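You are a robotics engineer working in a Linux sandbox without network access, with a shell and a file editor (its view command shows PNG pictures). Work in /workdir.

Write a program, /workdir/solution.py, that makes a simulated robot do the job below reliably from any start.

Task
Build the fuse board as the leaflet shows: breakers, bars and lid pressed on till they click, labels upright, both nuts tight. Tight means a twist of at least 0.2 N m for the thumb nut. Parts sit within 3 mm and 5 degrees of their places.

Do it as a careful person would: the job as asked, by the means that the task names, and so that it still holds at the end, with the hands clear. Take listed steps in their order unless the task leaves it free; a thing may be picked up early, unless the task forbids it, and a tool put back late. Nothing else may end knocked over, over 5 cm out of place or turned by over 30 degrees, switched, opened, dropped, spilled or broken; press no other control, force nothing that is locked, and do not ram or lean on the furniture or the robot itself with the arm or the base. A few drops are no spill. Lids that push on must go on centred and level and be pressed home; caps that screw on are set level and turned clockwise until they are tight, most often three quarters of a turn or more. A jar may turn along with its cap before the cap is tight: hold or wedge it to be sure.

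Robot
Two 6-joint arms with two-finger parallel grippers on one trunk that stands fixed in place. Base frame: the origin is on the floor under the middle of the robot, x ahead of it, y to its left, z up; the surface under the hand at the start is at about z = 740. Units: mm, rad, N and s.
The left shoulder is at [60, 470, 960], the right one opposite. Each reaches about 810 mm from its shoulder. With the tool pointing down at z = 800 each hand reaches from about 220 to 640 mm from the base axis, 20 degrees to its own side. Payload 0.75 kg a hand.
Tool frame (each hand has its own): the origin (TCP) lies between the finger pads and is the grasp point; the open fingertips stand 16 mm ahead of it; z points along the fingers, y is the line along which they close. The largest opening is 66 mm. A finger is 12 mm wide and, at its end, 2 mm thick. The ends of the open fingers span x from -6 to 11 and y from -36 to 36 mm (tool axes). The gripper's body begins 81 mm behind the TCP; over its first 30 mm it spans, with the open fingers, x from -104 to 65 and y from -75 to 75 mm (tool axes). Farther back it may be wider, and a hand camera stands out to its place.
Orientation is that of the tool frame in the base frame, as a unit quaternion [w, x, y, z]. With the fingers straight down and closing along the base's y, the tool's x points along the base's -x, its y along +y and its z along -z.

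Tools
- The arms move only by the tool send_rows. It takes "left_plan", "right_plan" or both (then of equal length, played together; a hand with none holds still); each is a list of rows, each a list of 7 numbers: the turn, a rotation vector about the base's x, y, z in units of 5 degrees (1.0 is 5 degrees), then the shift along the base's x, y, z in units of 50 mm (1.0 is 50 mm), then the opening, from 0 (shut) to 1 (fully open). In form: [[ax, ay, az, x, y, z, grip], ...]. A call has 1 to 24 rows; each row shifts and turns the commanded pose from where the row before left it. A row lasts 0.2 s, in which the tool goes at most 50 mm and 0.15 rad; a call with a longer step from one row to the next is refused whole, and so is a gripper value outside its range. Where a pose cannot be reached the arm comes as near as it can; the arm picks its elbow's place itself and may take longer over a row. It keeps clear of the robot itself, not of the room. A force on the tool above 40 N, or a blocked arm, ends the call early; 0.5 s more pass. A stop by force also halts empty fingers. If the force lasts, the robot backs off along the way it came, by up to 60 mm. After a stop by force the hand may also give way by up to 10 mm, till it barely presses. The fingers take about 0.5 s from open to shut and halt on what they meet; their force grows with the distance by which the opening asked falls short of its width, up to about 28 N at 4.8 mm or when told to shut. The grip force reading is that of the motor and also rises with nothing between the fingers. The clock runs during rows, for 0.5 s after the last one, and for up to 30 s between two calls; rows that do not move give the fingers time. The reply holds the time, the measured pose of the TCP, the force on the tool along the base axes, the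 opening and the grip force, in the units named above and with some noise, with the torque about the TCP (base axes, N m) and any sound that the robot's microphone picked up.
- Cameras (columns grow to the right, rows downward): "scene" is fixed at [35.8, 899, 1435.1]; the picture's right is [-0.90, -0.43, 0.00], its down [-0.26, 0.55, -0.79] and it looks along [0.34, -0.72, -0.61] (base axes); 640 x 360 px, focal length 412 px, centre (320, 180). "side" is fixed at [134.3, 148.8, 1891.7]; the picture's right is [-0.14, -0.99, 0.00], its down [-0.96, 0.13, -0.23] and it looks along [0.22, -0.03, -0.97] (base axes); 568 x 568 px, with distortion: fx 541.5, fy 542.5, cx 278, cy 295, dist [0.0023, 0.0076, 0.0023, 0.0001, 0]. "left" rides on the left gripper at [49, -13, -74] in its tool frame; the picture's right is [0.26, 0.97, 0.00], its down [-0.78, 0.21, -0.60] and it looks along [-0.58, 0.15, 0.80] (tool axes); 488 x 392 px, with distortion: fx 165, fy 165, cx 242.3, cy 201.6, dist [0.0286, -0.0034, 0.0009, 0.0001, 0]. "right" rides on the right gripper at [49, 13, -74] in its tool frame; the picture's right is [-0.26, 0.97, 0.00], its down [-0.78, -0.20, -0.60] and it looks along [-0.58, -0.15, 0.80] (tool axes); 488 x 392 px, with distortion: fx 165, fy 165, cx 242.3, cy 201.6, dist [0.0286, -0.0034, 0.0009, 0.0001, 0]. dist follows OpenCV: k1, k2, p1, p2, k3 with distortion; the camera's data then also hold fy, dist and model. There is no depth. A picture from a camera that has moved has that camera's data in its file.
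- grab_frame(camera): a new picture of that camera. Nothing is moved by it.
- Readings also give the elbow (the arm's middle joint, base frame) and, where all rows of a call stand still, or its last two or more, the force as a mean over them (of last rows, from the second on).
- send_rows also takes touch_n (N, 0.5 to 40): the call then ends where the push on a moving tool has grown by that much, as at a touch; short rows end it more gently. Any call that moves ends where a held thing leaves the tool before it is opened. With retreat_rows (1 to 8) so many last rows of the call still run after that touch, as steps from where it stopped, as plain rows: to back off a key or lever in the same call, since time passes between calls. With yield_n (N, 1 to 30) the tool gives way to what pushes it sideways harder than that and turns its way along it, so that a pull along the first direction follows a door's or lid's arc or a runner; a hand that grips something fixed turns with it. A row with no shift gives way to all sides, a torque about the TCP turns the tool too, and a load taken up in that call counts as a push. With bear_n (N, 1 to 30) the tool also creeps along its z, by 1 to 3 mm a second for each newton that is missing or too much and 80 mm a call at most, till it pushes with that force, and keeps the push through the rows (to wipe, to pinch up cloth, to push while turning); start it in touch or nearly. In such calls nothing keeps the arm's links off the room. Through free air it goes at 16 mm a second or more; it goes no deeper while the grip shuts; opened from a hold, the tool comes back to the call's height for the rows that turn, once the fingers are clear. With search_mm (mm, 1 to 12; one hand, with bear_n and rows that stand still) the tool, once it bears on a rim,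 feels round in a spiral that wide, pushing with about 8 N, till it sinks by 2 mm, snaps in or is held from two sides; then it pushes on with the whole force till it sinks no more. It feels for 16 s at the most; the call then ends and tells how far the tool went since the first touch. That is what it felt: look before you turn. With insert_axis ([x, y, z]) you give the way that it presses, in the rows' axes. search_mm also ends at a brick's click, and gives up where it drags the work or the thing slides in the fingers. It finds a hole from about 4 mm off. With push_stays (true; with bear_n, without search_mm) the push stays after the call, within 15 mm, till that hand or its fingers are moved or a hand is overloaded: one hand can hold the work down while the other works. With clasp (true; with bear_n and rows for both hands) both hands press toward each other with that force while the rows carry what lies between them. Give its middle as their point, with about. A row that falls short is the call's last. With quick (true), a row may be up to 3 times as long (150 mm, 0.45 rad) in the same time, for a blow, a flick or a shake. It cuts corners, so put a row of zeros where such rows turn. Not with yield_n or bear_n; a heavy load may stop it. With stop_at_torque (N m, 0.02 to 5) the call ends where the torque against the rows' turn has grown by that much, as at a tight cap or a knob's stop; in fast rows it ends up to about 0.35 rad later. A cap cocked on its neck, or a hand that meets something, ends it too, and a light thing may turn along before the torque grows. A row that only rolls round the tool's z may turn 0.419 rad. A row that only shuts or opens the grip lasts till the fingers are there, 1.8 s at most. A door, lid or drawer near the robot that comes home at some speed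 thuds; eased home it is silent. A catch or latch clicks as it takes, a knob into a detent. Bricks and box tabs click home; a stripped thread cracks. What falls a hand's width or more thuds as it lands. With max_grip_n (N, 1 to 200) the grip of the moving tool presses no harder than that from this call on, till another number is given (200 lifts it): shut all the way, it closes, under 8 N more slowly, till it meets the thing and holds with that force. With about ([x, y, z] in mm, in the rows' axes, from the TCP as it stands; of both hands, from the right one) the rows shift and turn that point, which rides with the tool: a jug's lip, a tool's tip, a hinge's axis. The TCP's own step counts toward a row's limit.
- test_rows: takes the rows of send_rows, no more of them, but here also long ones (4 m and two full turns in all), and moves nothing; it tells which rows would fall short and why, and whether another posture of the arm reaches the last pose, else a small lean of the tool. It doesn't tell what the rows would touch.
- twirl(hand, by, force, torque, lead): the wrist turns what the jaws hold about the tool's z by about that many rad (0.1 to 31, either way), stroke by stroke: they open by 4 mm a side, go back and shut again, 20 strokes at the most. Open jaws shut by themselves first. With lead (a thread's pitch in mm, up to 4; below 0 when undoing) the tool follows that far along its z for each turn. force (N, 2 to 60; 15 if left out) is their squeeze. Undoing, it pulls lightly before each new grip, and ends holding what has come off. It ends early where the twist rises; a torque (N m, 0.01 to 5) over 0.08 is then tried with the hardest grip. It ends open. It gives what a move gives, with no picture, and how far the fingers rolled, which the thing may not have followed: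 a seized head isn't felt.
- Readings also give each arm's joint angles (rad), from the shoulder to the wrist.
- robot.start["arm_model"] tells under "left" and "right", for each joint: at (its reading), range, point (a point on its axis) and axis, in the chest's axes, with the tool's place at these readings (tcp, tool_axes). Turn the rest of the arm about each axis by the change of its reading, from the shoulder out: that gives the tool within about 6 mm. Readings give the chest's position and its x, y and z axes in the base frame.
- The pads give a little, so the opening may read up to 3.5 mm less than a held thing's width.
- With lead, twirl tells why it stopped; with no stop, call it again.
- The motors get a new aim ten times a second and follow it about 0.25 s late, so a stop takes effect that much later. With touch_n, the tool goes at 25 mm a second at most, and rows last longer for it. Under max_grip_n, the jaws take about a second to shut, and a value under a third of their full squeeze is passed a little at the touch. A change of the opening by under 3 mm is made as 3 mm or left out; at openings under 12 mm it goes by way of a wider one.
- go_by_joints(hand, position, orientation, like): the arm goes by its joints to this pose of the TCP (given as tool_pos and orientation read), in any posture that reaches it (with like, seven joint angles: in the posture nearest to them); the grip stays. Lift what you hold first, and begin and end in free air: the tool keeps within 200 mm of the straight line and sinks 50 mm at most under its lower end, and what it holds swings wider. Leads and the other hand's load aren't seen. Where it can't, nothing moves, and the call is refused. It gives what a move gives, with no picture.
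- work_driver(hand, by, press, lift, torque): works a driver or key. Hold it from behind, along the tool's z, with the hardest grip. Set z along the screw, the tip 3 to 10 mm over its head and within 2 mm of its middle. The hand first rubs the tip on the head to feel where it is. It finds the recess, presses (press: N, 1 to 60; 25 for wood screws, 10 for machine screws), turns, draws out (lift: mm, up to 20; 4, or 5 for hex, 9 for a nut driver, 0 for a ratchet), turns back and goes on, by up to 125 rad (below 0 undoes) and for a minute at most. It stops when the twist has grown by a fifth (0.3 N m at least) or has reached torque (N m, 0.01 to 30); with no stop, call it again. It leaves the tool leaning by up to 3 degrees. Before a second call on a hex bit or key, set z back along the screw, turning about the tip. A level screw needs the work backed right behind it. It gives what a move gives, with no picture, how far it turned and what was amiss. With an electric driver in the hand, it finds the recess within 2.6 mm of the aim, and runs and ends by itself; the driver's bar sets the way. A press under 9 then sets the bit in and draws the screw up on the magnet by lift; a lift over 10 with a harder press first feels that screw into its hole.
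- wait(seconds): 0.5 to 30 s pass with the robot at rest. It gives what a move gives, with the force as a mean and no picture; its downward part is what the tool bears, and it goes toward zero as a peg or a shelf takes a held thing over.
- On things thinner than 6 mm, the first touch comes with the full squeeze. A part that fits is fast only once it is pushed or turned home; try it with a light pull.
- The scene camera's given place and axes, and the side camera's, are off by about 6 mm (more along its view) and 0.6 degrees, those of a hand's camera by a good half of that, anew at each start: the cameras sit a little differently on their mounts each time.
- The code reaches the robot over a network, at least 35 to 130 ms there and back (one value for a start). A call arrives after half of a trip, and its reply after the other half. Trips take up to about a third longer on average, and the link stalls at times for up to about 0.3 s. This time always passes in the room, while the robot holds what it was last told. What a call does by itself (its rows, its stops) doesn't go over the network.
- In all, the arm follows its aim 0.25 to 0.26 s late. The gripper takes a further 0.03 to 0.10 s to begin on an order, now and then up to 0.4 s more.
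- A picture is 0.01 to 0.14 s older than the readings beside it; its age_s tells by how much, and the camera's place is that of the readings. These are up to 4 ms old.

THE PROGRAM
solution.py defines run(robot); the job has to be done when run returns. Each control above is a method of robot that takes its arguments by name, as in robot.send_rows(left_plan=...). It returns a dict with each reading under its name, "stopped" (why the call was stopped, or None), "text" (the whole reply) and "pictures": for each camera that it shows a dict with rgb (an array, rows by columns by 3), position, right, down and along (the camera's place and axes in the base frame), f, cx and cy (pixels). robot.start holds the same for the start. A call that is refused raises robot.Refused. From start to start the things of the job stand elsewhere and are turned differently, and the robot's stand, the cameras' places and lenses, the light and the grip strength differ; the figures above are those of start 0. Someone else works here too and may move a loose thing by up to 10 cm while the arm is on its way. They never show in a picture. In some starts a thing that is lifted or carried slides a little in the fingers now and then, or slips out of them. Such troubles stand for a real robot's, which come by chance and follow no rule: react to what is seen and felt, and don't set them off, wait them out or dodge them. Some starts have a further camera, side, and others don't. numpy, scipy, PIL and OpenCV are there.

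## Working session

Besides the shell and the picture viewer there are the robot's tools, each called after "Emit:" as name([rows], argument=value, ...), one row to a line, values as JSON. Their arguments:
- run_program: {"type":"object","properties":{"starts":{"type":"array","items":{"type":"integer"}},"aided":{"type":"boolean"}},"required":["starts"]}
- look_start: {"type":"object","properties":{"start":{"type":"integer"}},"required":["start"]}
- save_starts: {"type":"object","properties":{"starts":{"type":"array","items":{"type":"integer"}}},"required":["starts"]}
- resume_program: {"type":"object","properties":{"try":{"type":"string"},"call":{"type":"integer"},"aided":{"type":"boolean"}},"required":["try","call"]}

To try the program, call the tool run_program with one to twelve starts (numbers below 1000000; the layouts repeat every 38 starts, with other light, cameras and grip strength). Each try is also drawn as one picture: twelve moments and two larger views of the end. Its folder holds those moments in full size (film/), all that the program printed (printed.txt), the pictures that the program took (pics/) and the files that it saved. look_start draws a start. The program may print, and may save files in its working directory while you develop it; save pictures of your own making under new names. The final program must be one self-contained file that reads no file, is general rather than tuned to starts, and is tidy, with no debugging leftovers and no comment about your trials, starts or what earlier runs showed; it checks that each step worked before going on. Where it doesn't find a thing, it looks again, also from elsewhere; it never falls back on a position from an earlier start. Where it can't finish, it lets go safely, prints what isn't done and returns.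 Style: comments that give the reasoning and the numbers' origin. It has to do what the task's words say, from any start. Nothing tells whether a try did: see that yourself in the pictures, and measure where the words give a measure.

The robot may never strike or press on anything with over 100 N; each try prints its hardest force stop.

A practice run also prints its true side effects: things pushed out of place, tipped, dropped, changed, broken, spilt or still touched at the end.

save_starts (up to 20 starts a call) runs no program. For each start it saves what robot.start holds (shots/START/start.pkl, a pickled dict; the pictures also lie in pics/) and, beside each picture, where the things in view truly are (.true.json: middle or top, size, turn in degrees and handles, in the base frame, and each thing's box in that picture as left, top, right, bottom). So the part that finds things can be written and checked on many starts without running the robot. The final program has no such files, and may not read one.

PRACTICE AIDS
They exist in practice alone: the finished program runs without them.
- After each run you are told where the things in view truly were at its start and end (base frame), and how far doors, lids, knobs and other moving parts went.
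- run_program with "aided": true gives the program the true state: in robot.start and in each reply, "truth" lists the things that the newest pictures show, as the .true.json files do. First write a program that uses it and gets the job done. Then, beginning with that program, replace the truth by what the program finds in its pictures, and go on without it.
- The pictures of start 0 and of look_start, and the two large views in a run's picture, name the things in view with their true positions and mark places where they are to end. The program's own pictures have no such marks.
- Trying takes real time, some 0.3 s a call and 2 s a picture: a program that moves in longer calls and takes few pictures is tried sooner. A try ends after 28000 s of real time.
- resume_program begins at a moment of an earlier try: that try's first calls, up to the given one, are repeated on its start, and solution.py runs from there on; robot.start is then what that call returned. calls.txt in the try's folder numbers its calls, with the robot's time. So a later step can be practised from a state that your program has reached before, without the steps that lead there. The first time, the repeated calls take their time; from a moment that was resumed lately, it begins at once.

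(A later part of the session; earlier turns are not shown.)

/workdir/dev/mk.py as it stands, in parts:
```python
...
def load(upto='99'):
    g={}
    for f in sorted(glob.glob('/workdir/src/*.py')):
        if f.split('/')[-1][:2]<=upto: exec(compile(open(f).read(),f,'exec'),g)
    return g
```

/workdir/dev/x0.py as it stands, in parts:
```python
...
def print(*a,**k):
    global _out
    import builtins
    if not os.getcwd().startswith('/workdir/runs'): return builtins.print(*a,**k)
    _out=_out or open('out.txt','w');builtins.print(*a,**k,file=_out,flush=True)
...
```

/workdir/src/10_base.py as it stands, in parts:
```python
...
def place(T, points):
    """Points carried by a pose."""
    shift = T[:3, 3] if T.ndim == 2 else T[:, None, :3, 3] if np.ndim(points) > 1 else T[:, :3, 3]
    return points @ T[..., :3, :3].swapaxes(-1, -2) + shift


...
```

```bash
cd /workdir; cat dev/x0.py dev/mk.py dev/sv.py dev/u4.py; cat solution.py | head -120; ls runs | tail -30
```

```text
"experiment harness"
import sys,os,time,pickle;sys.path[:0]=['/workdir/dev','/workdir']
import mk,vw,lib0,ov;globals().update(mk.load())
np.set_printoptions(precision=1,suppress=True,linewidth=200)
_out=None
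def print(*a,**k):
    global _out
    import builtins
    if not os.getcwd().startswith('/workdir/runs'): return builtins.print(*a,**k)
    _out=_out or open('out.txt','w');builtins.print(*a,**k,file=_out,flush=True)
class Logged:
    def __init__(s,robot):
        s.r=robot;s.start=robot.start;s.Refused=robot.Refused;s.log=[('start',{},robot.start,{})];s.arms={};s.n=0
    def __getattr__(s,name):
        f=getattr(s.r,name)
        def call(**kw):
            r=f(**kw);s.n+=1
            s.log.append((name,kw,r,{}))
            t=r.get('text','')
            extra=[l for l in t.split('\n') if l and not l.startswith(('t:','left_','right_','chest','left joints allow','right joints allow'))]
            if name!='grab_frame' and extra: print('   >>',s.n,r.get('t'),extra)
            return r
        return call
    def save(s): pickle.dump(s.log,open('log.pkl','wb'))
_send=Arm.send
def send(self,aims,*a,**k):
    q0=self.tool.q.copy();a0=self.aim.copy()
    try: _send(self,aims,*a,**k)
    finally: self.robot.log[-1][3].update(arm=self.name,q0=q0,a0=a0,aims=aims,q=self.tool.q.copy(),way=self.way.copy(),held=self.hand.held and self.hand.held.kind,step=self.in_step)
Arm.send=send
def start_no(): return int(os.getcwd().split('start')[-1])
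def setup(robot,known=True):
    R=Logged(robot);S=Scene()
    if known:
        o=pickle.load(open('/workdir/dev/st3.pkl','rb'))[1];H=o[-1][1]
        for i,(k,T,_,_) in enumerate(o[:-1]):
            if i==14: continue
            t=Thing(k,inv(H)@T,S.bench);S.parts.append(t);S.belief.admit(t,spreads(1,1))
    A={n:Arm(R,S,n) for n in('left','right')}
    for n in A: S.see(A[n].hand,R.start['pictures'][n]);A[n].sync()
    return R,S,A['left'],A['right']
DOWN=np.diag([-1.,1,-1])
def ori(yaw=0,tilt=0,roll=0):
    return rot(Z*yaw*DEG)@rot(X*roll*DEG)@rot(-Y*tilt*DEG)@DOWN
PICS=[]
def look(arm,text='',sought=None):
    e=arm.look(sought);PICS.append(ov.overlay(e.view,None,1,text='%d %s'%(arm.robot.n,text)))
    cv2.imwrite('ov%03d.png'%arm.robot.n,ov.overlay(e.view,e,2)[...,::-1]);return e
def show(arm,T,text=''):
    g=gap(arm.tool.T,T);print('%-12s n%d t%.1f err'%(text,arm.robot.n,arm.reply['t']),-g[:3],-g[3:]/DEG,'F',arm.reply[arm.name+'_contact_force'],'op',arm.hand.opening)
def finish(R):
    R.save()
    for i in range(0,len(PICS),12): vw.sheet(PICS[i:i+12],'x%d_%d'%(start_no(),i//12),4,.78)
def find(S,kind,near):
    return min((t for t in S.parts if t.kind==kind),key=lambda t:norm(t.T[:2,3]-near))
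def pinch(point,axis,toward,deep=12):
    "tool pose whose fingertips reach deep-16.. point is where the pads hold"
    y=unit(np.array(axis,float));z=unit(toward-y*(y@toward));R=np.c_[np.cross(y,z),y,z]
    return pose(R,np.array(point)-R@(2,0,deep))
def choose(arm,pairs,point,axis,leans=range(0,61,5),prefer=None,deep=10):
    "pairs: part poses that must be reachable; least lean about the closing axis"
    best=[]
    for lean in leans:
        for sg in(1,-1):
            for fl in(1,-1):
                G=pinch(point,np.array(axis)*fl,rot(unit(np.array(axis,float))*lean*sg*DEG)@(pairs[0][:3,:3].T@-Z),deep)
                m=min(arm.tool.margin(arm.tool.joints(shifted(P@G,Z*h))) for P in pairs for h in(0,45))
                if m>.02: best.append((lean-10*((pairs[-1]@G)[2,0]<0)+abs(arm.tool.joints(pairs[-1]@G)[5]),lean*sg,fl,G))
    best.sort(key=lambda b:b[0]);print('grasp',best[0][1:3]);return best[0][3]
def go(arm,T,high=170,grip=None):
    if not arm.in_step: arm.sync()
    A=arm.tool.T;up=lambda T:shifted(T,Z*max(0,high-T[2,3]))
    def ok(T):
        while arm.tool.margin(arm.tool.joints(T))<0: T=shifted(T,-Z*5)
        return T
    a,b=ok(up(A)),ok(up(T));qa,qb=arm.tool.joints(a),arm.tool.joints(b)
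    arm.follow(np.vstack([arm.straight(A,a),np.linspace(qa,qb,12),arm.straight(b,T)]),grip=grip)
def park(arm):
    s=arm.tool.side;go(arm,pose(ori(0),(-200,-100-s*450,230)),230)
def pick(arm,part,G,width,high=170):
    S=arm.scene
    go(arm,shifted(part.T@G,Z*45),high,grip=min(1,(width+18)/OPEN));look(arm,'hover '+part.kind)
    arm.line(shifted(part.T@G,Z*20),12);look(arm,'near');T=part.T@G
    arm.line(T,8);show(arm,T,'at grasp')
    arm.jaws(0);print('   opening',arm.hand.opening,arm.reply[arm.name+'_grasp_force'])
    part.local,part.parent=inv(arm.tool.T)@part.T,arm.tool;arm.hand.held=part;S.belief.admit(part,spreads(2,4))
    arm.line(shifted(arm.tool.T,Z*45),15);e=look(arm,'lifted');print('   in hand',gap(inv(G),part.local)*[1,1,1,57,57,57],e.agreement(part),arm.hand.opening)
def tell(arm,part,seat,text):
    g=gap(seat,part.T);print('%-8s n%d part off seat'%(text,arm.robot.n),g[:3],g[3:]/DEG,'F',arm.reply[arm.name+'_contact_force'],'op',arm.hand.opening)
def bring(arm,part,seat,entry,off=(0,0,0),high=170):
    at=lambda h:shifted(seat,Z*h+off)@inv(part.local)
    go(arm,at(entry+25),high);look(arm,'over');tell(arm,part,seat,'over')
    arm.line(at(entry+8),10);look(arm,'near');tell(arm,part,seat,'near')
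    arm.line(at(entry+4),5);tell(arm,part,seat,'nearer')
    arm.line(at(0),6);touched(arm,part);look(arm,'down');tell(arm,part,seat,'down')
def touched(arm,part):
    B=arm.scene.belief;B.loosen(arm.scene.housing,spreads((1,1,0),(0,0,.2)));B.loosen(part,spreads(1.2,2.5));B.loosen(arm.tool,np.repeat([0,.004],6))
def push(arm,part,seat,forces=(6,12,18,24,30)):
    T0=seat@inv(part.local)
    for f in forces:
        T=T0.copy();T[2,3]=arm.tool.T[2,3]
        arm.press(T,f);tell(arm,part,seat,'push%d'%f);print('       M',arm.reply[arm.name+'_wrist_torque'])
        if 'heard' in arm.reply['text']: break
    touched(arm,part);look(arm,'pushed');tell(arm,part,seat,'pushed')
def release(arm,part,seat,width):
    S=arm.scene;arm.press(arm.tool.T,0);touched(arm,part);look(arm,'eased');tell(arm,part,seat,'eased')
    arm.jaws(min(OPEN,width+12));part.local,part.parent=part.T,S.bench;arm.hand.held=None;S.belief.admit(part,spreads(2,3))
    arm.line(shifted(arm.tool.T,Z*30),12);e=look(arm,'left');tell(arm,part,seat,'left');print('  ',e.agreement(part),'housing',gap(np.eye(4),S.housing.T)*[1,1,1,57,57,57])
def slot(n,w=1): return pose(p=(0,81-18*(n-1)-9*(w-1),FLOOR))

def away(L): go(L,pose(ori(0),(-200,350,230)),230)
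def hand_over(L,Rt,p,mid,point,axis,width):
    away(L);G=choose(Rt,[p.T,mid],point,axis);pick(Rt,p,G,width);bring(Rt,p,mid,0);release(Rt,p,mid,width);park(Rt)
def cover(R,S,L,Rt):
    p=find(S,'cover',(0,0));seat=pose(p=(0,0,WALL_TOP+1))
    G=choose(L,[p.T,seat],(-FIN_X,0,41),X,deep=10);pick(L,p,G,8.4);bring(L,p,seat,14,high=190);push(L,p,seat,(6,));release(L,p,seat,8.4)
def hover(arm,part,seat,entry,off=(0,0,0),high=170):
    at=lambda h:shifted(seat,Z*h+off)@inv(part.local)
    go(arm,at(entry+25),high);look(arm,'over');arm.line(at(entry+8),10);look(arm,'near');arm.line(at(entry+1),5);tell(arm,part,seat,'near')
def feel(arm,part,seat,bear,mm=4):
    down=inv(arm.scene.base.T)[:3,:3]@-Z;down=arm.tool.chain(arm.tool.q)[0][:3,:3]@arm.tool.T[:3,:3].T@-Z
    arm.note(arm.robot.send_rows(**{arm.name+'_plan':[[0]*6+[0]]*10},bear_n=bear,search_mm=mm,insert_axis=down.tolist()))
    arm.aim=arm.tool.q+arm.sag(arm.tool.q);arm.in_step=False;tell(arm,part,seat,'felt');touched(arm,part);look(arm,'felt');tell(arm,part,seat,'felt')
import glob,sys,types
def source(upto='99'):
    return ''.join(open(f).read() for f in sorted(glob.glob('/workdir/src/*.py')) if f.split('/')[-1][:2]<=upto)
def load(upto='99'):
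    g={}
    for f in sorted(glob.glob('/workdir/src/*.py')):
        if f.split('/')[-1][:2]<=upto: exec(compile(open(f).read(),f,'exec'),g)
    return g
"surveys -> registered frozen views"
import sys,pickle,time;sys.path[:0]=['/workdir/dev','/workdir']
import mk,vw,lib0,ov;globals().update(mk.load())
np.set_printoptions(precision=1,suppress=True,linewidth=200)
RUNS=[0,1,2,3,5,7,8,9,14,15,16,37]
def survey(s):
    L=pickle.load(open(f'/workdir/runs/006_start{s}/log.pkl','rb'))
    S=Scene();st=lib0.load(s);V=[]
    for n in('left','right'): S.see(S.hands[n],st['pictures'][n])
    P=[(c,r) for c,r in vw.pics(f'006_start{s}') if c in('left','right')][:8]
    for k in range(2):
        V=[]
        for c,r in P:
            S.hands[c].opening=r[c+'_opening'];v=S.see(S.hands[c],r['pictures'][c]).view;v.freeze();V.append(v)
    return S,V
from sv import *
NAMES={'cable grommet':'grommet','spacer sleeve':'sleeve','front cover':'cover','neutral bar':'neutral','earth bar':'earth','main switch':'main','trip switch':'trip','orange breaker':'orange','blue breaker':'blue','green breaker':'green','blanking module':'blank'}
KINDS='grommet grommet grommet neutral earth main trip orange blue blue green green blank comb sleeve sleeve cover nut nut lid'.split()
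def compare(S,s,tol=4):
    tr=[(NAMES[t['name']],t) for t in lib0.truth(s%38)];out=[]
    known=[p for p in S.parts if p.local is not None]
    d=[min((np.array(t['centre'])-p.middle for p in known if p.kind==k),key=lambda v:norm(v-inv(S.base.T)[:3,3]),default=np.zeros(3)) for k,t in tr]
    off=np.median(d,0)
    for k,t in tr:
        c=[p for p in known if p.kind==k]
        if not c: out.append(k+' MISSING');continue
        p=min(c,key=lambda p:norm(t['centre']-off-p.middle));e=norm(t['centre']-off-p.middle);tilt=np.arccos(p.T[2,2].clip(-1,1))/DEG
        if e>tol or abs(tilt-t['tilt'])>7: out.append('%s@%s e%.0f t%d/%d'%(k,(t['centre']-off).round().astype(int).tolist(),e,tilt,t['tilt']))
    return out+['lost '+p.kind for p in S.parts if p.local is None]
if __name__=='__main__':
  for s in [int(a) for a in sys.argv[1:]]:
    S,V=survey(s);t=time.time();E=[Evidence(v) for v in V]
    Search(S,E).find(S.parts);t1=time.time()-t;a=''
    ed=S.belief.fit(V,S.things,S.parts,4)
    print(s,'%.0fs %.0fs'%(t1,time.time()-t),a,'\n   ->',compare(S,s),[(p.kind,p.middle.round().astype(int).tolist(),int(np.arccos(p.T[2,2].clip(-1,1))/DEG)) for p in S.parts if p.kind in('comb','nut','lid') and p.local is not None],flush=True)
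    print('    ',[a for a in SHARES if a[1]<.62]);SHARES.clear()
    vw.sheet([ov.overlay(e.view,e,1)[:250] for e in ed],'f%d'%s,3,1)
    pickle.dump([(p.kind,p.local) for p in S.parts]+[('base',S.base.local)],open('found%d.pkl'%s,'wb'))
import sys;sys.path.insert(0,'/workdir/dev')
from x0 import *
def e_breaker(R,S,L,Rt):
    for kind,near,n in(('orange',(0,0),5),('blue',(48,-205),6)):
        p=find(S,kind,near);hand_over(L,Rt,p,pose(p=(-160,-130,0)),(0,0,56),X,44)
        seat=shifted(slot(n),Z);G=choose(L,[p.T,seat],(0,0,56),X);pick(L,p,G,44);bring(L,p,seat,36,(0.5,0,0));push(L,p,seat,(10,16,22,26,30,34,38));release(L,p,seat,44)
def e_search(R,S,L,Rt):
    away(L);p=find(S,'grommet',(-138,-184));seat=pose(p=(NOTCH_X,-70,5))
    G=choose(Rt,[p.T,seat],(0,0,15),X);pick(Rt,p,G,12.6);hover(Rt,p,seat,23,(1.5,2,0));feel(Rt,p,seat,10);release(Rt,p,seat,12.6);park(Rt)
    p=find(S,'neutral',(0,0));seat=pose(p=(SOCKET_X,48,4))
    G=choose(L,[p.T,seat],(0,0,21),Y);pick(L,p,G,55.5);hover(L,p,seat,9,(-2.5,2,0));feel(L,p,seat,28);release(L,p,seat,55.5)
    p=find(S,'sleeve',(-245,-104));p.local=pose(p=p.local[:3,3]);seat=pose(p=(0,122,BOSS_TOP+1))
    G=choose(L,[p.T,seat],(0,0,30),Y);pick(L,p,G,16);hover(L,p,seat,STUD_TOP-BOSS_TOP,(2.5,-2,0));feel(L,p,seat,8);release(L,p,seat,16)
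def e_lying(R,S,L,Rt):
    away(L)
    for kind,w in(('blank',16.5),):
        p=find(S,kind,(0,0));best=None
        for lean in range(-70,71,5):
          for fl in(1,-1):
            G=pinch((0,0,58),X*fl,rot(X*lean*DEG)@-Z,10)
            for yaw in range(0,360,15):
                mid=pose(rot(Z*yaw*DEG),(-165,-130,0));Ts=[p.T@G,mid@G]
                m=min(Rt.tool.margin(Rt.tool.joints(shifted(T,Z*h))) for T in Ts for h in(0,45))
                c=max(T[2,2] for T in Ts)-.2*min(T[2,0] for T in Ts)
                if m>.05 and (best is None or c<best[0]): best=c,G,mid,lean,yaw
        c,G,mid,lean,yaw=best;print(c,lean,yaw,p.T@G,mid@G)
        pick(Rt,p,G,44,200);bring(Rt,p,mid,0,high=200);release(Rt,p,mid,44);park(Rt)
        seat=shifted(slot(10),Z);G=choose(L,[p.T,seat],(0,0,56),X);pick(L,p,G,44);bring(L,p,seat,36,(0.5,0,0));push(L,p,seat,(10,16,22,26,30,34,38));release(L,p,seat,44)
def e_nut(R,S,L,Rt):
    n=find(S,'nut',(0,0));hand_over(L,Rt,n,pose(p=(-170,-130,0)),(0,0,9),Y,25)
    p=find(S,'sleeve',(-245,-104));p.local=pose(p=p.local[:3,3]);seat=pose(p=(0,122,BOSS_TOP+1))
    G=choose(L,[p.T,seat],(0,0,30),Y);pick(L,p,G,16);bring(L,p,seat,STUD_TOP-BOSS_TOP);release(L,p,seat,16)
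    cover(R,S,L,Rt)
    n.local=pose(rot(Z*1.2),n.local[:3,3]);G=pinch((0,0,9),Y,-Z,10);pick(L,n,G,25)
    seat=pose(rot(Z*1.2),(0,122,STUD_TOP+1));seat=shifted(seat,S.housing.T[:3,3]);bring(L,n,seat,2);push(L,n,seat,(5,))
    G=inv(n.local);yaws=np.linspace(1.2,-1.9,30)
    for k in range(16):
        z=(L.tool.T@inv(G))[2,3];Ts=pose(rot(np.outer(yaws,Z)),np.r_[seat[:2,3],z])@G
        try: L.follow(L.tool.joints(Ts),48,force=3,stop_at_torque=.4)
        except Trouble as e: print(e)
        r=L.reply;print(k,'z %.1f'%(L.tool.T@inv(G))[2,3],'q5 %.2f'%L.tool.q[5],'e',(L.aim-L.tool.q)*1e3,r['left_wrist_torque'],r['left_contact_force'],L.hand.opening)
        if r['stopped']: break
        L.press(L.tool.T,0,1,0);L.jaws(35,3)
        if n.parent is L.tool: n.local,n.parent=n.T,S.bench;L.hand.held=None
        if k%3==0: S.belief.admit(n,spreads(2,3));look(L,'stroke%d'%k);tell(L,n,seat,'stroke')
        z=(L.tool.T@inv(G))[2,3];Ts=pose(rot(np.outer(yaws,Z)),np.r_[seat[:2,3],z])@G
        L.follow(L.tool.joints(Ts[::-1]),48);L.jaws(0,3)
    L.jaws(40);L.line(shifted(L.tool.T,Z*25));S.belief.admit(n,spreads(2,3));look(L,'end');tell(L,n,seat,'end')
def run(robot):
    R,S,L,Rt=setup(robot)
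    try: {0:e_breaker,38:e_search,76:e_lying,114:e_nut}[start_no()](R,S,L,Rt)
    except Exception:
        import traceback;print(traceback.format_exc()[-600:])
    finally: finish(R)
005_start0
005_start1
006_start0
006_start1
006_start14
006_start15
006_start16
006_start2
006_start3
006_start37
006_start5
006_start7
006_start8
006_start9
007_start0
007_start114
007_start38
007_start76
008_start0
008_start114
008_start38
008_start76
009_start0
009_start114
009_start38
009_start76
010_start0
010_start114
010_start38
010_start76
```

View /workdir/start0/pics/000_side.png

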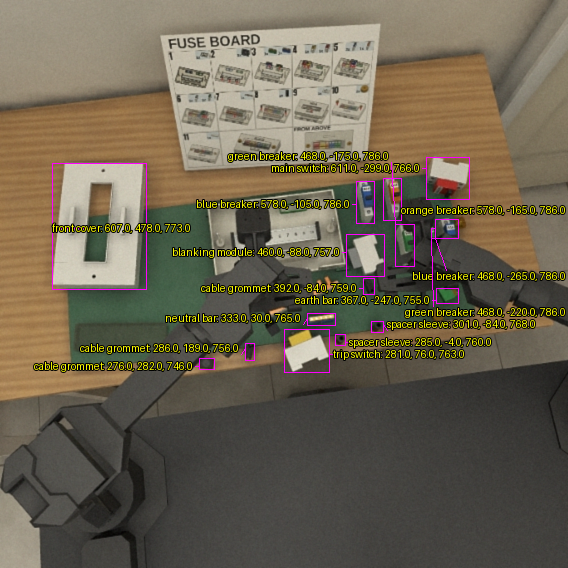

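```bash
cd /workdir/dev; ls *.pkl; cat > v0.py <<'E'
import sys,pickle;sys.path[:0]=['/workdir/dev','/workdir']
import mk;globals().update(mk.load())
np.set_printoptions(precision=0,suppress=True,linewidth=200)
for s in (0,1,3,7):
    F=pickle.load(open(f'found{s}.pkl','rb'));print(s,'base',F[-1][1][:3,3])
    print('  ',' | '.join('%s %s t%d'%(k,place(T,SHAPES[k].middle).round().astype(int).tolist(),np.arccos(T[2,2].clip(-1,1))/DEG) for k,T in F[:-1] if T is not None))
E
OMP_NUM_THREADS=1 python v0.py; cat ov.py; cat vw.py | head -50
```

```text
camT.pkl
found0.pkl
found1.pkl
found14.pkl
found15.pkl
found16.pkl
found2.pkl
found3.pkl
found37.pkl
found5.pkl
found7.pkl
found8.pkl
found9.pkl
mounts.pkl
objT.pkl
st.pkl
st2.pkl
st3.pkl
0 base [-531.  -98. -746.]
   grommet [-138, -185, 12] t0 | grommet [-254, 181, 0] t89 | grommet [-244, 90, 7] t31 | neutral [-197, -71, 17] t0 | earth [-163, -346, 8] t88 | main [81, -398, 18] t89 | trip [-248, -25, 15] t79 | orange [48, -265, 39] t0 | blue [48, -205, 38] t0 | blue [-62, -364, 39] t0 | green [-62, -320, 39] t0 | green [-62, -275, 38] t0 | blank [-69, -188, 9] t90 | comb [-140, -38, 12] t0 | sleeve [-245, -105, 13] t0 | sleeve [-229, -184, 23] t0 | cover [77, 377, 23] t0 | nut [-20, -412, 4] t50 | nut [-220, -316, 13] t39 | lid [-177, 352, 11] t0
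1 base [-533.  -94. -750.]
   grommet [-226, 199, 12] t0 | grommet [-109, -184, 11] t1 | grommet [-162, -62, 11] t0 | neutral [-151, 16, 7] t89 | earth [-225, -106, 7] t88 | main [111, -412, 18] t77 | trip [-223, -316, 16] t89 | orange [48, -265, 39] t1 | blue [48, -205, 38] t0 | blue [-63, -364, 39] t0 | green [-62, -275, 38] t0 | green [-63, -319, 39] t0 | blank [-187, -397, 8] t89 | comb [-218, 57, 11] t0 | sleeve [-213, -226, 19] t0 | sleeve [-9, 215, 8] t89 | cover [0, 314, 25] t0 | nut [-128, -128, 9] t0 | nut [-81, -233, 8] t0 | lid [-186, 334, 11] t0
3 base [-535. -101. -750.]
   grommet [-214, -144, 12] t1 | grommet [-151, -103, 12] t0 | grommet [-163, 123, 12] t0 | neutral [-246, 27, 3] t109 | earth [27, -313, 7] t90 | main [79, -348, 19] t89 | trip [-62, -214, 39] t0 | orange [47, -264, 39] t0 | blue [48, -204, 39] t0 | blue [-62, -364, 39] t0 | green [-62, -319, 39] t0 | green [-62, -274, 39] t0 | blank [-187, -393, 9] t90 | comb [-138, 10, 13] t0 | sleeve [-136, -428, 0] t89 | sleeve [-150, -303, 21] t0 | cover [0, 314, 24] t0 | nut [-159, -249, 9] t1 | nut [-242, -42, 4] t103 | lid [-191, 295, 13] t1
7 base [-532.  -99. -749.]
   grommet [-169, 162, 12] t0 | grommet [-244, 114, 3] t0 | grommet [-139, 216, 12] t0 | neutral [-221, -17, 7] t88 | earth [-244, -180, 2] t112 | main [118, -401, 19] t90 | trip [-83, -188, 19] t90 | orange [48, -265, 39] t1 | blue [47, -205, 39] t0 | blue [-62, -364, 39] t1 | green [-62, -275, 39] t0 | green [-62, -319, 39] t0 | blank [-63, -416, 7] t96 | comb [-139, 10, 12] t0 | sleeve [-172, -396, 20] t1 | sleeve [8, -415, 12] t0 | cover [-2, 393, 25] t0 | nut [-218, -401, 9] t4 | nut [15, -365, 9] t1 | lid [-189, 387, 12] t0
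import cv2,numpy as np
def overlay(view,edges=None,scale=2,gamma=.75,text=None,crop=None):
    im=(np.clip(view.raw*view.gain/255,0,1)**gamma*255).astype(np.uint8)
    x0,y0=0,0
    if crop is not None:
        x0,y0,x1,y1=[int(c) for c in crop];im=cv2.copyMakeBorder(im,400,400,400,400,cv2.BORDER_CONSTANT)[y0+400:y1+400,x0+400:x1+400]
    im=cv2.resize(im,None,fx=scale,fy=scale,interpolation=cv2.INTER_CUBIC)
    for e in ([] if edges is None else edges if isinstance(edges,list) else [edges]):
        if not len(e.who): continue
        px=e.aim()[1]
        ok=(e.weight*np.exp(-.5*(e.errors()[0]/.8)**2)>.3*e.trust) if hasattr(e,'weight') else np.ones(len(px),bool)
        for p,o in zip(px,ok):
            c=(int(round(((p[0]-x0+.5)*scale-.5)*16)),int(round(((p[1]-y0+.5)*scale-.5)*16)))
            cv2.circle(im,c,14,(0,255,255) if o else (255,0,255),-1,cv2.LINE_AA,4)
    if text: cv2.putText(im,text,(4,im.shape[0]-8),0,.55,(255,255,0),2)
    return im
import pickle,cv2,numpy as np
def pics(run):
    L=pickle.load(open(f'/workdir/runs/{run}/log.pkl','rb'))
    return [(c,r) for k,c,r in L if k=='pic']
def sheet(ims,out,cols=4,scale=1,labels=None):
    ims=[cv2.resize(np.ascontiguousarray(i),None,fx=scale,fy=scale,interpolation=cv2.INTER_CUBIC) for i in ims]
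    H=max(i.shape[0] for i in ims);W=max(i.shape[1] for i in ims)
    S=np.zeros((H*((len(ims)+cols-1)//cols),W*cols,3),np.uint8)
    for k,i in enumerate(ims):
        if labels is not None: cv2.putText(i,str(labels[k]),(5,22),0,.7,(255,255,0),2)
        S[k//cols*H:k//cols*H+i.shape[0],k%cols*W:k%cols*W+i.shape[1]]=i
    cv2.imwrite('/workdir/v/'+out+'.png',S[:,:,::-1])
def zoom(im,x0,y0,x1,y1,s=4,gamma=1,grid=20):
    a=im[y0:y1,x0:x1].astype(np.float32)/255
    a=(cv2.resize(a**gamma,None,fx=s,fy=s,interpolation=cv2.INTER_CUBIC).clip(0,1)*255).astype(np.uint8).copy()
    if grid:
        for x in range(-(-x0//grid)*grid,x1,grid):
            cv2.putText(a,str(x),(int((x-x0+.5)*s)-12,12),0,.4,(255,255,0),1)
            for y in range(-(-y0//grid)*grid,y1,grid): cv2.circle(a,(int((x-x0+.5)*s),int((y-y0+.5)*s)),1,(255,0,255),-1)
        for y in range(-(-y0//grid)*grid,y1,grid): cv2.putText(a,str(y),(0,int((y-y0+.5)*s)+4),0,.4,(255,255,0),1)
    return a
def plots(items,out,cols=3,size=(480,300)):
    "items: (title,[(x,y),...],line)"
    ims=[];C=[(200,0,0),(0,130,0),(0,0,220),(200,120,0),(150,0,150),(0,140,140)]
    for it in items:
        title,series=it[:2];line=len(it)<3 or it[2]
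        W,H=size;im=np.full((H,W,3),255,np.uint8)
        xs=np.concatenate([np.ravel(s[0]) for s in series]);ys=np.concatenate([np.ravel(s[1]) for s in series])
        x0,x1,y0,y1=xs.min(),xs.max()+1e-9,ys.min(),ys.max()+1e-9
        f=lambda x,y:(int(50+(x-x0)/(x1-x0)*(W-60)),int(H-20-(y-y0)/(y1-y0)*(H-42)))
        for k in range(5):
            x=x0+(x1-x0)*k/4;y=y0+(y1-y0)*k/4
            cv2.line(im,f(x,y0),f(x,y1),(225,)*3);cv2.line(im,f(x0,y),f(x1,y),(225,)*3)
            cv2.putText(im,'%.4g'%x,(f(x,y0)[0]-28,H-4),0,.38,(0,0,0));cv2.putText(im,'%.4g'%y,(0,f(x0,y)[1]+4),0,.38,(0,0,0))
        for s,c in zip(series,C*5):
            p=[f(a,b) for a,b in zip(*s)]
            for a in p: cv2.circle(im,a,2,c,-1)
            if line: cv2.polylines(im,[np.array(p)],False,c,1,cv2.LINE_AA)
        cv2.putText(im,title,(60,14),0,.5,(0,0,0));ims.append(im)
    sheet(ims,out,cols)
```

```bash
cd /workdir/runs; for d in 007* 008* 009* 010*; do f=$d/out.txt; [ -f $f ] || f=$d/printed.txt; echo "$d $(grep -c . $f) comb:$(grep -c comb $f) snap:$(grep -c snap $f)"; done; grep -l comb 0*/out.txt 0*/printed.txt | while read f; do echo == $f; grep -A22 -m1 'comb' $f | cut -c1-150; done | head -70
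```

```text
007_start0 194 comb:0 snap:0
007_start114 194 comb:0 snap:0
007_start38 194 comb:0 snap:0
007_start76 194 comb:0 snap:0
008_start0 27 comb:0 snap:1
008_start114 31 comb:1 snap:0
008_start38 29 comb:0 snap:0
008_start76 16 comb:0 snap:0
009_start0 47 comb:0 snap:0
009_start114 61 comb:0 snap:0
009_start38 18 comb:0 snap:0
009_start76 33 comb:0 snap:1
010_start0 45 comb:0 snap:1
010_start114 68 comb:0 snap:0
010_start38 15 comb:0 snap:0
010_start76 8 comb:0 snap:0
== 008_start114/out.txt
    try: {0:e_bar,38:e_breaker,76:e_comb,114:e_sleeve}[start_no()](R,S,L,Rt)
         ~~~~~~~~~~~~~~~~~~~~~~~~~~~~~~~~~~~~~~~~~~~~~~~~~~~~~~~~~^^^^^^^^^^
  File "solution.py", line 23, in e_sleeve
    T=shifted(L.tool.chain(L.aim)[0],-Z*5);L.send(np.linspace(L.aim,L.tool.solve(T),3)[1:]);show(L,pose(ori(0),(-120,230,16)),'mat%d'%k)
                                           ~~~~~~^^^^^^^^^^^^^^^^^^^^^^^^^^^^^^^^^^^^^^^^^^
  File "/workdir/dev/x0.py", line 28, in send
    try: _send(self,aims,*a,**k)
         ~~~~~^^^^^^^^^^^^^^^^^^
  File "/workdir/src/50_motion.py", line 63, in send
    raise Trouble(f'the {self.name} arm was stopped: {self.reply["stopped"]}')
Trouble: the left arm was stopped: stopped in row 2 (left hand): the force on the tool passed its limit at 40 N (the readings are from after the stop)
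```

```bash
cd /workdir/runs; tail -32 010_start114/out.txt | cut -c1-220; ls ../v | head -80
```

```text
at grasp     n72 t92.2 err [-0.4  0.5 -2. ] [ 0.5  0.3 -0.2] F [-4.3, 6.8, 2.8] op 43.5
   opening 24.8 33.0
   in hand [ 0.3 -0.5 -1.9  0.9 -1.4  0.2] [59.5 33.3] 24.8
over     n77 part off seat [-1.4  1.  28.9] [ 1.9  0.6 -0.6] F [3.7, -1.6, 4.8] op 24.8
near     n79 part off seat [-1.1  0.3 10.3] [0.7 0.7 0.6] F [3.4, -2.3, 3.6] op 24.8
nearer   n80 part off seat [-0.2 -0.5  3.5] [-0.1  0.  -0. ] F [11.2, -5.3, -3.3] op 24.8
down     n82 part off seat [-0.6  1.2  0.5] [1.7 0.4 0.9] F [-6.8, 3.6, 1.0] op 24.8
push5    n83 part off seat [-0.2  1.5 -5.1] [0.3 0.3 0.3] F [15.3, -5.9, 8.6] op 25.0
       M [0.32, 0.34, -0.03]
pushed   n84 part off seat [ 0.  -1.2 -3.4] [-2.6 -2.6 -0.2] F [15.3, -5.9, 8.6] op 25.0
0 z 70.0 q5 -1.34 e [ -1.9 -51.5  24.7   1.8 -19.9  -8.6] [0.11, 0.24, 0.11] [14.9, -7.6, -0.2] 25.0
stroke   n89 part off seat [-0.9 -1.5 -4.8] [  -2.2   -5.8 -177.7] F [-5.9, 3.6, -1.4] op 34.9
1 z 69.2 q5 -1.35 e [  5.3 -49.6  17.8   2.8 -12.1   0.3] [0.31, 0.55, 0.0] [16.5, -6.3, -0.1] 25.0
2 z 68.0 q5 -1.34 e [  5.3 -52.4  24.7   6.4 -18.4  -5.6] [0.25, 0.38, 0.0] [15.5, -6.0, 0.2] 25.0
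3 z 67.3 q5 -1.34 e [  5.2 -50.1  18.4   4.8  -9.7  -3.6] [0.28, 0.5, 0.03] [17.9, -8.3, 0.3] 25.0
stroke   n111 part off seat [-0.7 -1.5 -6.2] [  -2.7   -6.4 -178.1] F [-9.0, 4.5, -2.7] op 34.9
4 z 68.0 q5 -1.34 e [  4.8 -51.3  20.1   4.8 -13.7  -1.6] [0.1, 0.32, 0.06] [17.0, -7.0, 0.3] 24.8
5 z 68.0 q5 -1.35 e [  4.8 -52.4  19.7   7.7 -14.4   0.3] [0.26, 0.53, -0.01] [17.1, -7.7, -0.5] 24.4
6 z 68.8 q5 -1.34 e [  4.7 -47.8  16.9   7.7 -10.7  -1.9] [0.31, 0.55, 0.02] [17.9, -7.0, 0.6] 24.4
stroke   n133 part off seat [-0.7 -1.7 -7.9] [  -2.2   -7.8 -179.1] F [-7.0, 3.0, -2.5] op 35.5
7 z 68.1 q5 -1.35 e [  6.  -52.7  20.3   7.  -14.8  -1.4] [0.24, 0.29, 0.06] [15.3, -6.2, 0.0] 24.4
8 z 69.2 q5 -1.34 e [  3.9 -51.6  20.1  10.2 -14.7  -8.3] [0.25, 0.32, 0.07] [17.1, -6.1, -0.3] 24.4
9 z 69.2 q5 -1.34 e [  3.7 -52.5  20.1   7.  -16.   -7.4] [0.31, 0.5, 0.07] [17.5, -7.4, 0.3] 24.4
stroke   n155 part off seat [-1.  -1.4 -9.1] [  1.7   7.4 179.8] F [-2.2, 0.8, -2.3] op 35.5
10 z 69.9 q5 -1.34 e [  3.1 -51.6  19.1   7.9 -12.8  -5.7] [0.3, 0.54, 0.05] [17.5, -6.5, 0.7] 24.4
11 z 70.3 q5 -1.34 e [  3.1 -55.5  31.6   6.6 -25.1  -6.4] [0.17, 0.29, 0.06] [9.6, -3.2, 1.0] 24.4
12 z 69.7 q5 -1.33 e [ -1.4 -59.5  34.6  -1.9 -22.3 -22.9] [0.14, 0.25, 0.22] [13.0, -7.5, 0.4] 25.0
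stroke   n177 part off seat [ -0.6  -1.3 -10. ] [  -3.    -6.5 -178.8] F [-8.2, 4.7, -2.2] op 34.9
   >> 181 332.2 ['stopped in row 4 (left hand): the torque grew by the amount asked; the commanded pose is now the measured one']
the left arm was stopped: stopped in row 4 (left hand): the torque grew by the amount asked; the commanded pose is now the measured one
13 z 70.6 q5 1.34 e [  0.  -27.4  -4.8   0.6  -0.1   1. ] [-0.04, -0.16, -0.13] [-2.4, 1.3, 0.1] 24.6
end      n184 part off seat [-0.2 -1.5 -9.6] [   1.6   -6.6 -177.8] F [9.2, -5.2, -3.6] op 39.5
a.png
b.png
c0.png
c1.png
c2.png
c3.png
c4.png
f0.png
f1.png
f14.png
f15.png
f16.png
f2.png
f3.png
f37.png
f5.png
f7.png
f8.png
f9.png
s0_left.png
s0_right.png
s0_scene.png
s0_side.png
side_0.png
side_12.png
side_18.png
side_24.png
side_30.png
side_36.png
side_6.png
x0_0.png
x0_1.png
x114_0.png
x114_1.png
x114_2.png
x114_3.png
x38_0.png
x38_1.png
x76_0.png
x76_1.png
```

```bash
cd /workdir/runs; cat 008_start76/out.txt | cut -c1-170; echo; cat 009_start38/out.txt | cut -c1-170; cat 008_start76/printed.txt | tail -20 | cut -c1-300
```

```text
grasp (0, 1)
at grasp     n8 t12.6 err [ 2.  -0.1  0.9] [ 0.1 -0.  -0. ] e [ -1.4  -8.3  -5.5   5.2 -10.3  -2.5] F [-7.3, 7.9, 3.6] op 28.0
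   truly [ 1.2 -0.   1.5 -0.1 -0.  -0.1]
   opening 8.9 33.0
   in hand [-2.  -1.1  1.1  0.9  1.4  0.3] [191.  127.1] 8.9
over     n14 part off seat [-2.7  3.5 37.3] [ 0.1 -0.1 -0.3] e [ -0.8   8.5 -18.9   1.5  -1.3   1.3] F [3.4, -1.8, 3.7] op 8.9
near     n16 part off seat [-2.6  1.4 13.2] [ 0.3  0.2 -0. ] e [  2.8  -0.9 -23.5   4.3  -0.3   3.2] F [-11.0, 7.4, 1.5] op 8.9
nearer   n18 part off seat [-1.2 -1.  13.2] [-0.2  0.2 -0.1] e [ -2.   -1.  -20.9  -0.6  -5.5  -0.8] F [-12.5, 8.0, 0.8] op 8.9
down     n20 part off seat [0.6 0.8 4. ] [-0.  -0.2 -0. ] e [-1.8  3.2 -2.4 -0.4 -7.4  5.7] F [2.8, -2.2, 8.8] op 8.9
push0    n21 part off seat [1.6 0.5 3.5] [-0.  -0.4 -0. ] e [ -1.9   9.9   1.3   1.8 -14.1   4.8] F [0.6, 1.3, 15.3] op 8.9
push1    n22 part off seat [ 2.5 -0.1  3.7] [-0.2 -0.7 -0. ] e [ -1.9  18.5   3.5   2.1 -20.    4.2] F [-2.4, 2.8, 22.7] op 8.9
push2    n23 part off seat [ 2.6 -0.2  3.3] [-0.3 -0.8 -0. ] e [ -1.9  27.3   3.5   2.4 -26.7   3.6] F [-3.1, 3.7, 28.9] op 9.0
push3    n24 part off seat [ 2.6 -0.2  2.8] [-0.3 -0.8 -0. ] e [ -1.9  36.2   3.1   2.7 -34.3   3.1] F [-8.7, 7.1, 33.2] op 9.1
pushed   n25 part off seat [1.7 0.4 3.8] [-0.4 -0.7  0.1] e [ -1.6  39.6  -0.9   1.1 -33.2   3.5] F [-8.7, 7.1, 33.2] op 9.1
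left     n30 part off seat [ 2.1 -2.9  0.6] [-1.2 -0.3 -0.2] e [  0.1 -46.5 -17.7   0.   11.3   3.6] F [-1.0, 1.7, -7.0] op 22.0
   [312.5 214.4]

grasp (15, -1)
at grasp     n9 t17.3 err [-1.6  0.2 -1.9] [-0.2  0.   0.4] F [0.3, -0.5, 3.8] op 31.1
   opening 11.8 29.6
   in hand [ 1.1 -0.3 -3.6  0.2 -0.   0.5] [51.6 44.4] 11.8
over     n14 part off seat [-4.5  1.9 48.4] [ 0.1 -0.1  0.2] F [3.4, 3.4, 3.3] op 11.8
near     n16 part off seat [-0.3  1.8 31.9] [0.1 0.1 0.1] F [-13.4, -15.8, 2.4] op 11.8
nearer   n17 part off seat [ 1.3  0.4 27. ] [ 0.2 -0.1  0.2] F [14.8, 15.9, -2.6] op 11.8
down     n19 part off seat [ 2.1  0.6 19.3] [-0.9  0.3  0.4] F [0.8, -3.4, 22.5] op 11.8
push6    n20 part off seat [ 2.   1.3 19.3] [ 0.2 -0.5  0.2] F [12.4, 14.5, 13.7] op 11.8
       M [-0.5, 0.06, 0.13]
push12   n21 part off seat [ 0.9  0.8 18.5] [ 0.2 -0.4  0.1] F [3.8, 3.2, 15.8] op 11.8
       M [-0.06, -0.16, 0.01]
push18   n22 part off seat [ 1.2  1.1 19.7] [ 0.3 -0.4  0.1] F [2.7, 3.4, 20.0] op 11.8
       M [-0.09, -0.48, -0.01]
pushed   n23 part off seat [ 1.6  0.9 19.3] [-0.1 -0.3  0.2] F [2.7, 3.4, 20.0] op 11.8
eased    n25 part off seat [ 3.   3.5 23.4] [ 0.4 -1.  -0.1] F [4.7, 5.1, 1.3] op 11.8
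left     n28 part off seat [-0.8  1.1 21.6] [ 0.7  1.4 -1.5] F [-0.1, -0.4, -5.8] op 24.8
   [84.4 22.2] housing [1.2 1.3 0.1 0.  0.  0.1]
```

```bash
cd /workdir/runs; cat 009_start76/out.txt | cut -c1-170; ls /workdir /workdir/v/../dev/../shots | head -80 | tr '\n' ' '
```

```text
grasp (0, 1)
at grasp     n8 t13.4 err [ 1.5 -0.1  0.7] [ 0.1 -0.3  0.1] F [4.9, -0.4, 3.6] op 26.0
   opening 9.5 33.3
   in hand [ 0.1  0.1  1.6 -0.   0.6 -0.2] [140.7  90.8] 9.5
over     n13 part off seat [-3.3 -0.7 38.7] [-0.3  0.2  0.1] F [2.4, -2.7, 2.8] op 9.5
near     n15 part off seat [-0.5  0.6 22.4] [ 0.  -0.1 -0.3] F [4.7, -3.1, 2.7] op 9.5
nearer   n16 part off seat [-0.5  0.4 18.3] [0.1 0.1 0. ] F [-10.3, 9.2, 0.4] op 9.5
down     n18 part off seat [0.3 0.8 2. ] [-0.3  0.1  0.1] F [2.8, -2.0, 4.6] op 9.5
push6    n19 part off seat [1.4 0.7 1.3] [-0.2 -0.1  0.1] F [-0.6, 1.7, 9.5] op 9.5
       M [-0.07, 0.17, -0.06]
push12   n20 part off seat [1.7 0.8 2.2] [-0.2 -0.1  0.1] F [-10.8, 10.9, 11.5] op 9.5
       M [-0.39, -0.17, -0.02]
pushed   n21 part off seat [0.3 0.4 1.5] [-0.3  0.3  0.1] F [-10.8, 10.9, 11.5] op 9.5
eased    n23 part off seat [ 0.3 -0.4  1.4] [-0.1  0.2  0.3] F [6.0, -4.4, 1.0] op 9.5
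left     n26 part off seat [ 0.1 -0.4  1.6] [-0.1  0.4  0.1] F [-1.4, 1.0, -5.4] op 20.5
   [201.6 141.7] housing [ 0.6  0.8 -0.   0.  -0.  -0.1]
grasp (-5, 1)
at grasp     n31 t41.6 err [-0.6  1.4  0.3] [ 0.1 -0.   0. ] F [1.8, -0.3, 4.6] op 66.0
   opening 56.8 33.1
   in hand [-2.1 -0.5 -0.1  1.   0.7  0. ] [48.2 32.6] 56.8
over     n36 part off seat [ 0.2  1.6 30.1] [-0.2 -0.4 -0.2] F [5.3, -3.4, 3.7] op 56.8
near     n38 part off seat [-2.3  1.5 10.1] [ 0.4  0.7 -0.2] F [-18.5, 13.6, -0.9] op 56.8
nearer   n39 part off seat [1.  0.2 5.3] [-0.1 -0.   0.3] F [21.8, -15.3, -0.9] op 56.8
down     n41 part off seat [ 0.4 -1.8  5.1] [-0.8  0.3  0. ] F [-7.4, 6.3, 5.0] op 56.8
push6    n42 part off seat [ 1.  -2.4  3.1] [-0.6 -0.1 -0.1] F [-4.2, 3.4, 6.8] op 56.8
       M [-0.25, -0.08, 0.0]
   >> 43 56.0 ['heard: snap']
push12   n43 part off seat [ 0.3 -1.2  2.4] [-0.5 -0.1  0.1] F [6.7, -4.6, 12.5] op 56.9
       M [-0.1, 0.68, -0.06]
pushed   n44 part off seat [-0.5 -2.4  2.9] [0.4 1.3 0.2] F [6.7, -4.6, 12.5] op 56.9
eased    n46 part off seat [-0.5 -2.6  2.6] [0.5 0.7 0.2] F [17.9, -12.0, 4.1] op 56.9
left     n49 part off seat [ 0.  -0.8  2.3] [0.6 0.5 0.2] F [-2.6, 2.0, -5.7] op 66.0
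   [94.  89.5] housing [ 0.2 -0.3 -0.   0.  -0.  -0.1]
/workdir: __pycache__ dev lib0.py pics runs shots solution.py src start0 v  /workdir/v/../dev/../shots: 0 1 10 11 12 13 14 15 16 17 18 19 2 20 21 22 23 24 25 26 27 28 29 3 30 31 32 33 34 35 36 37 4 5 6 7 8 9 
```

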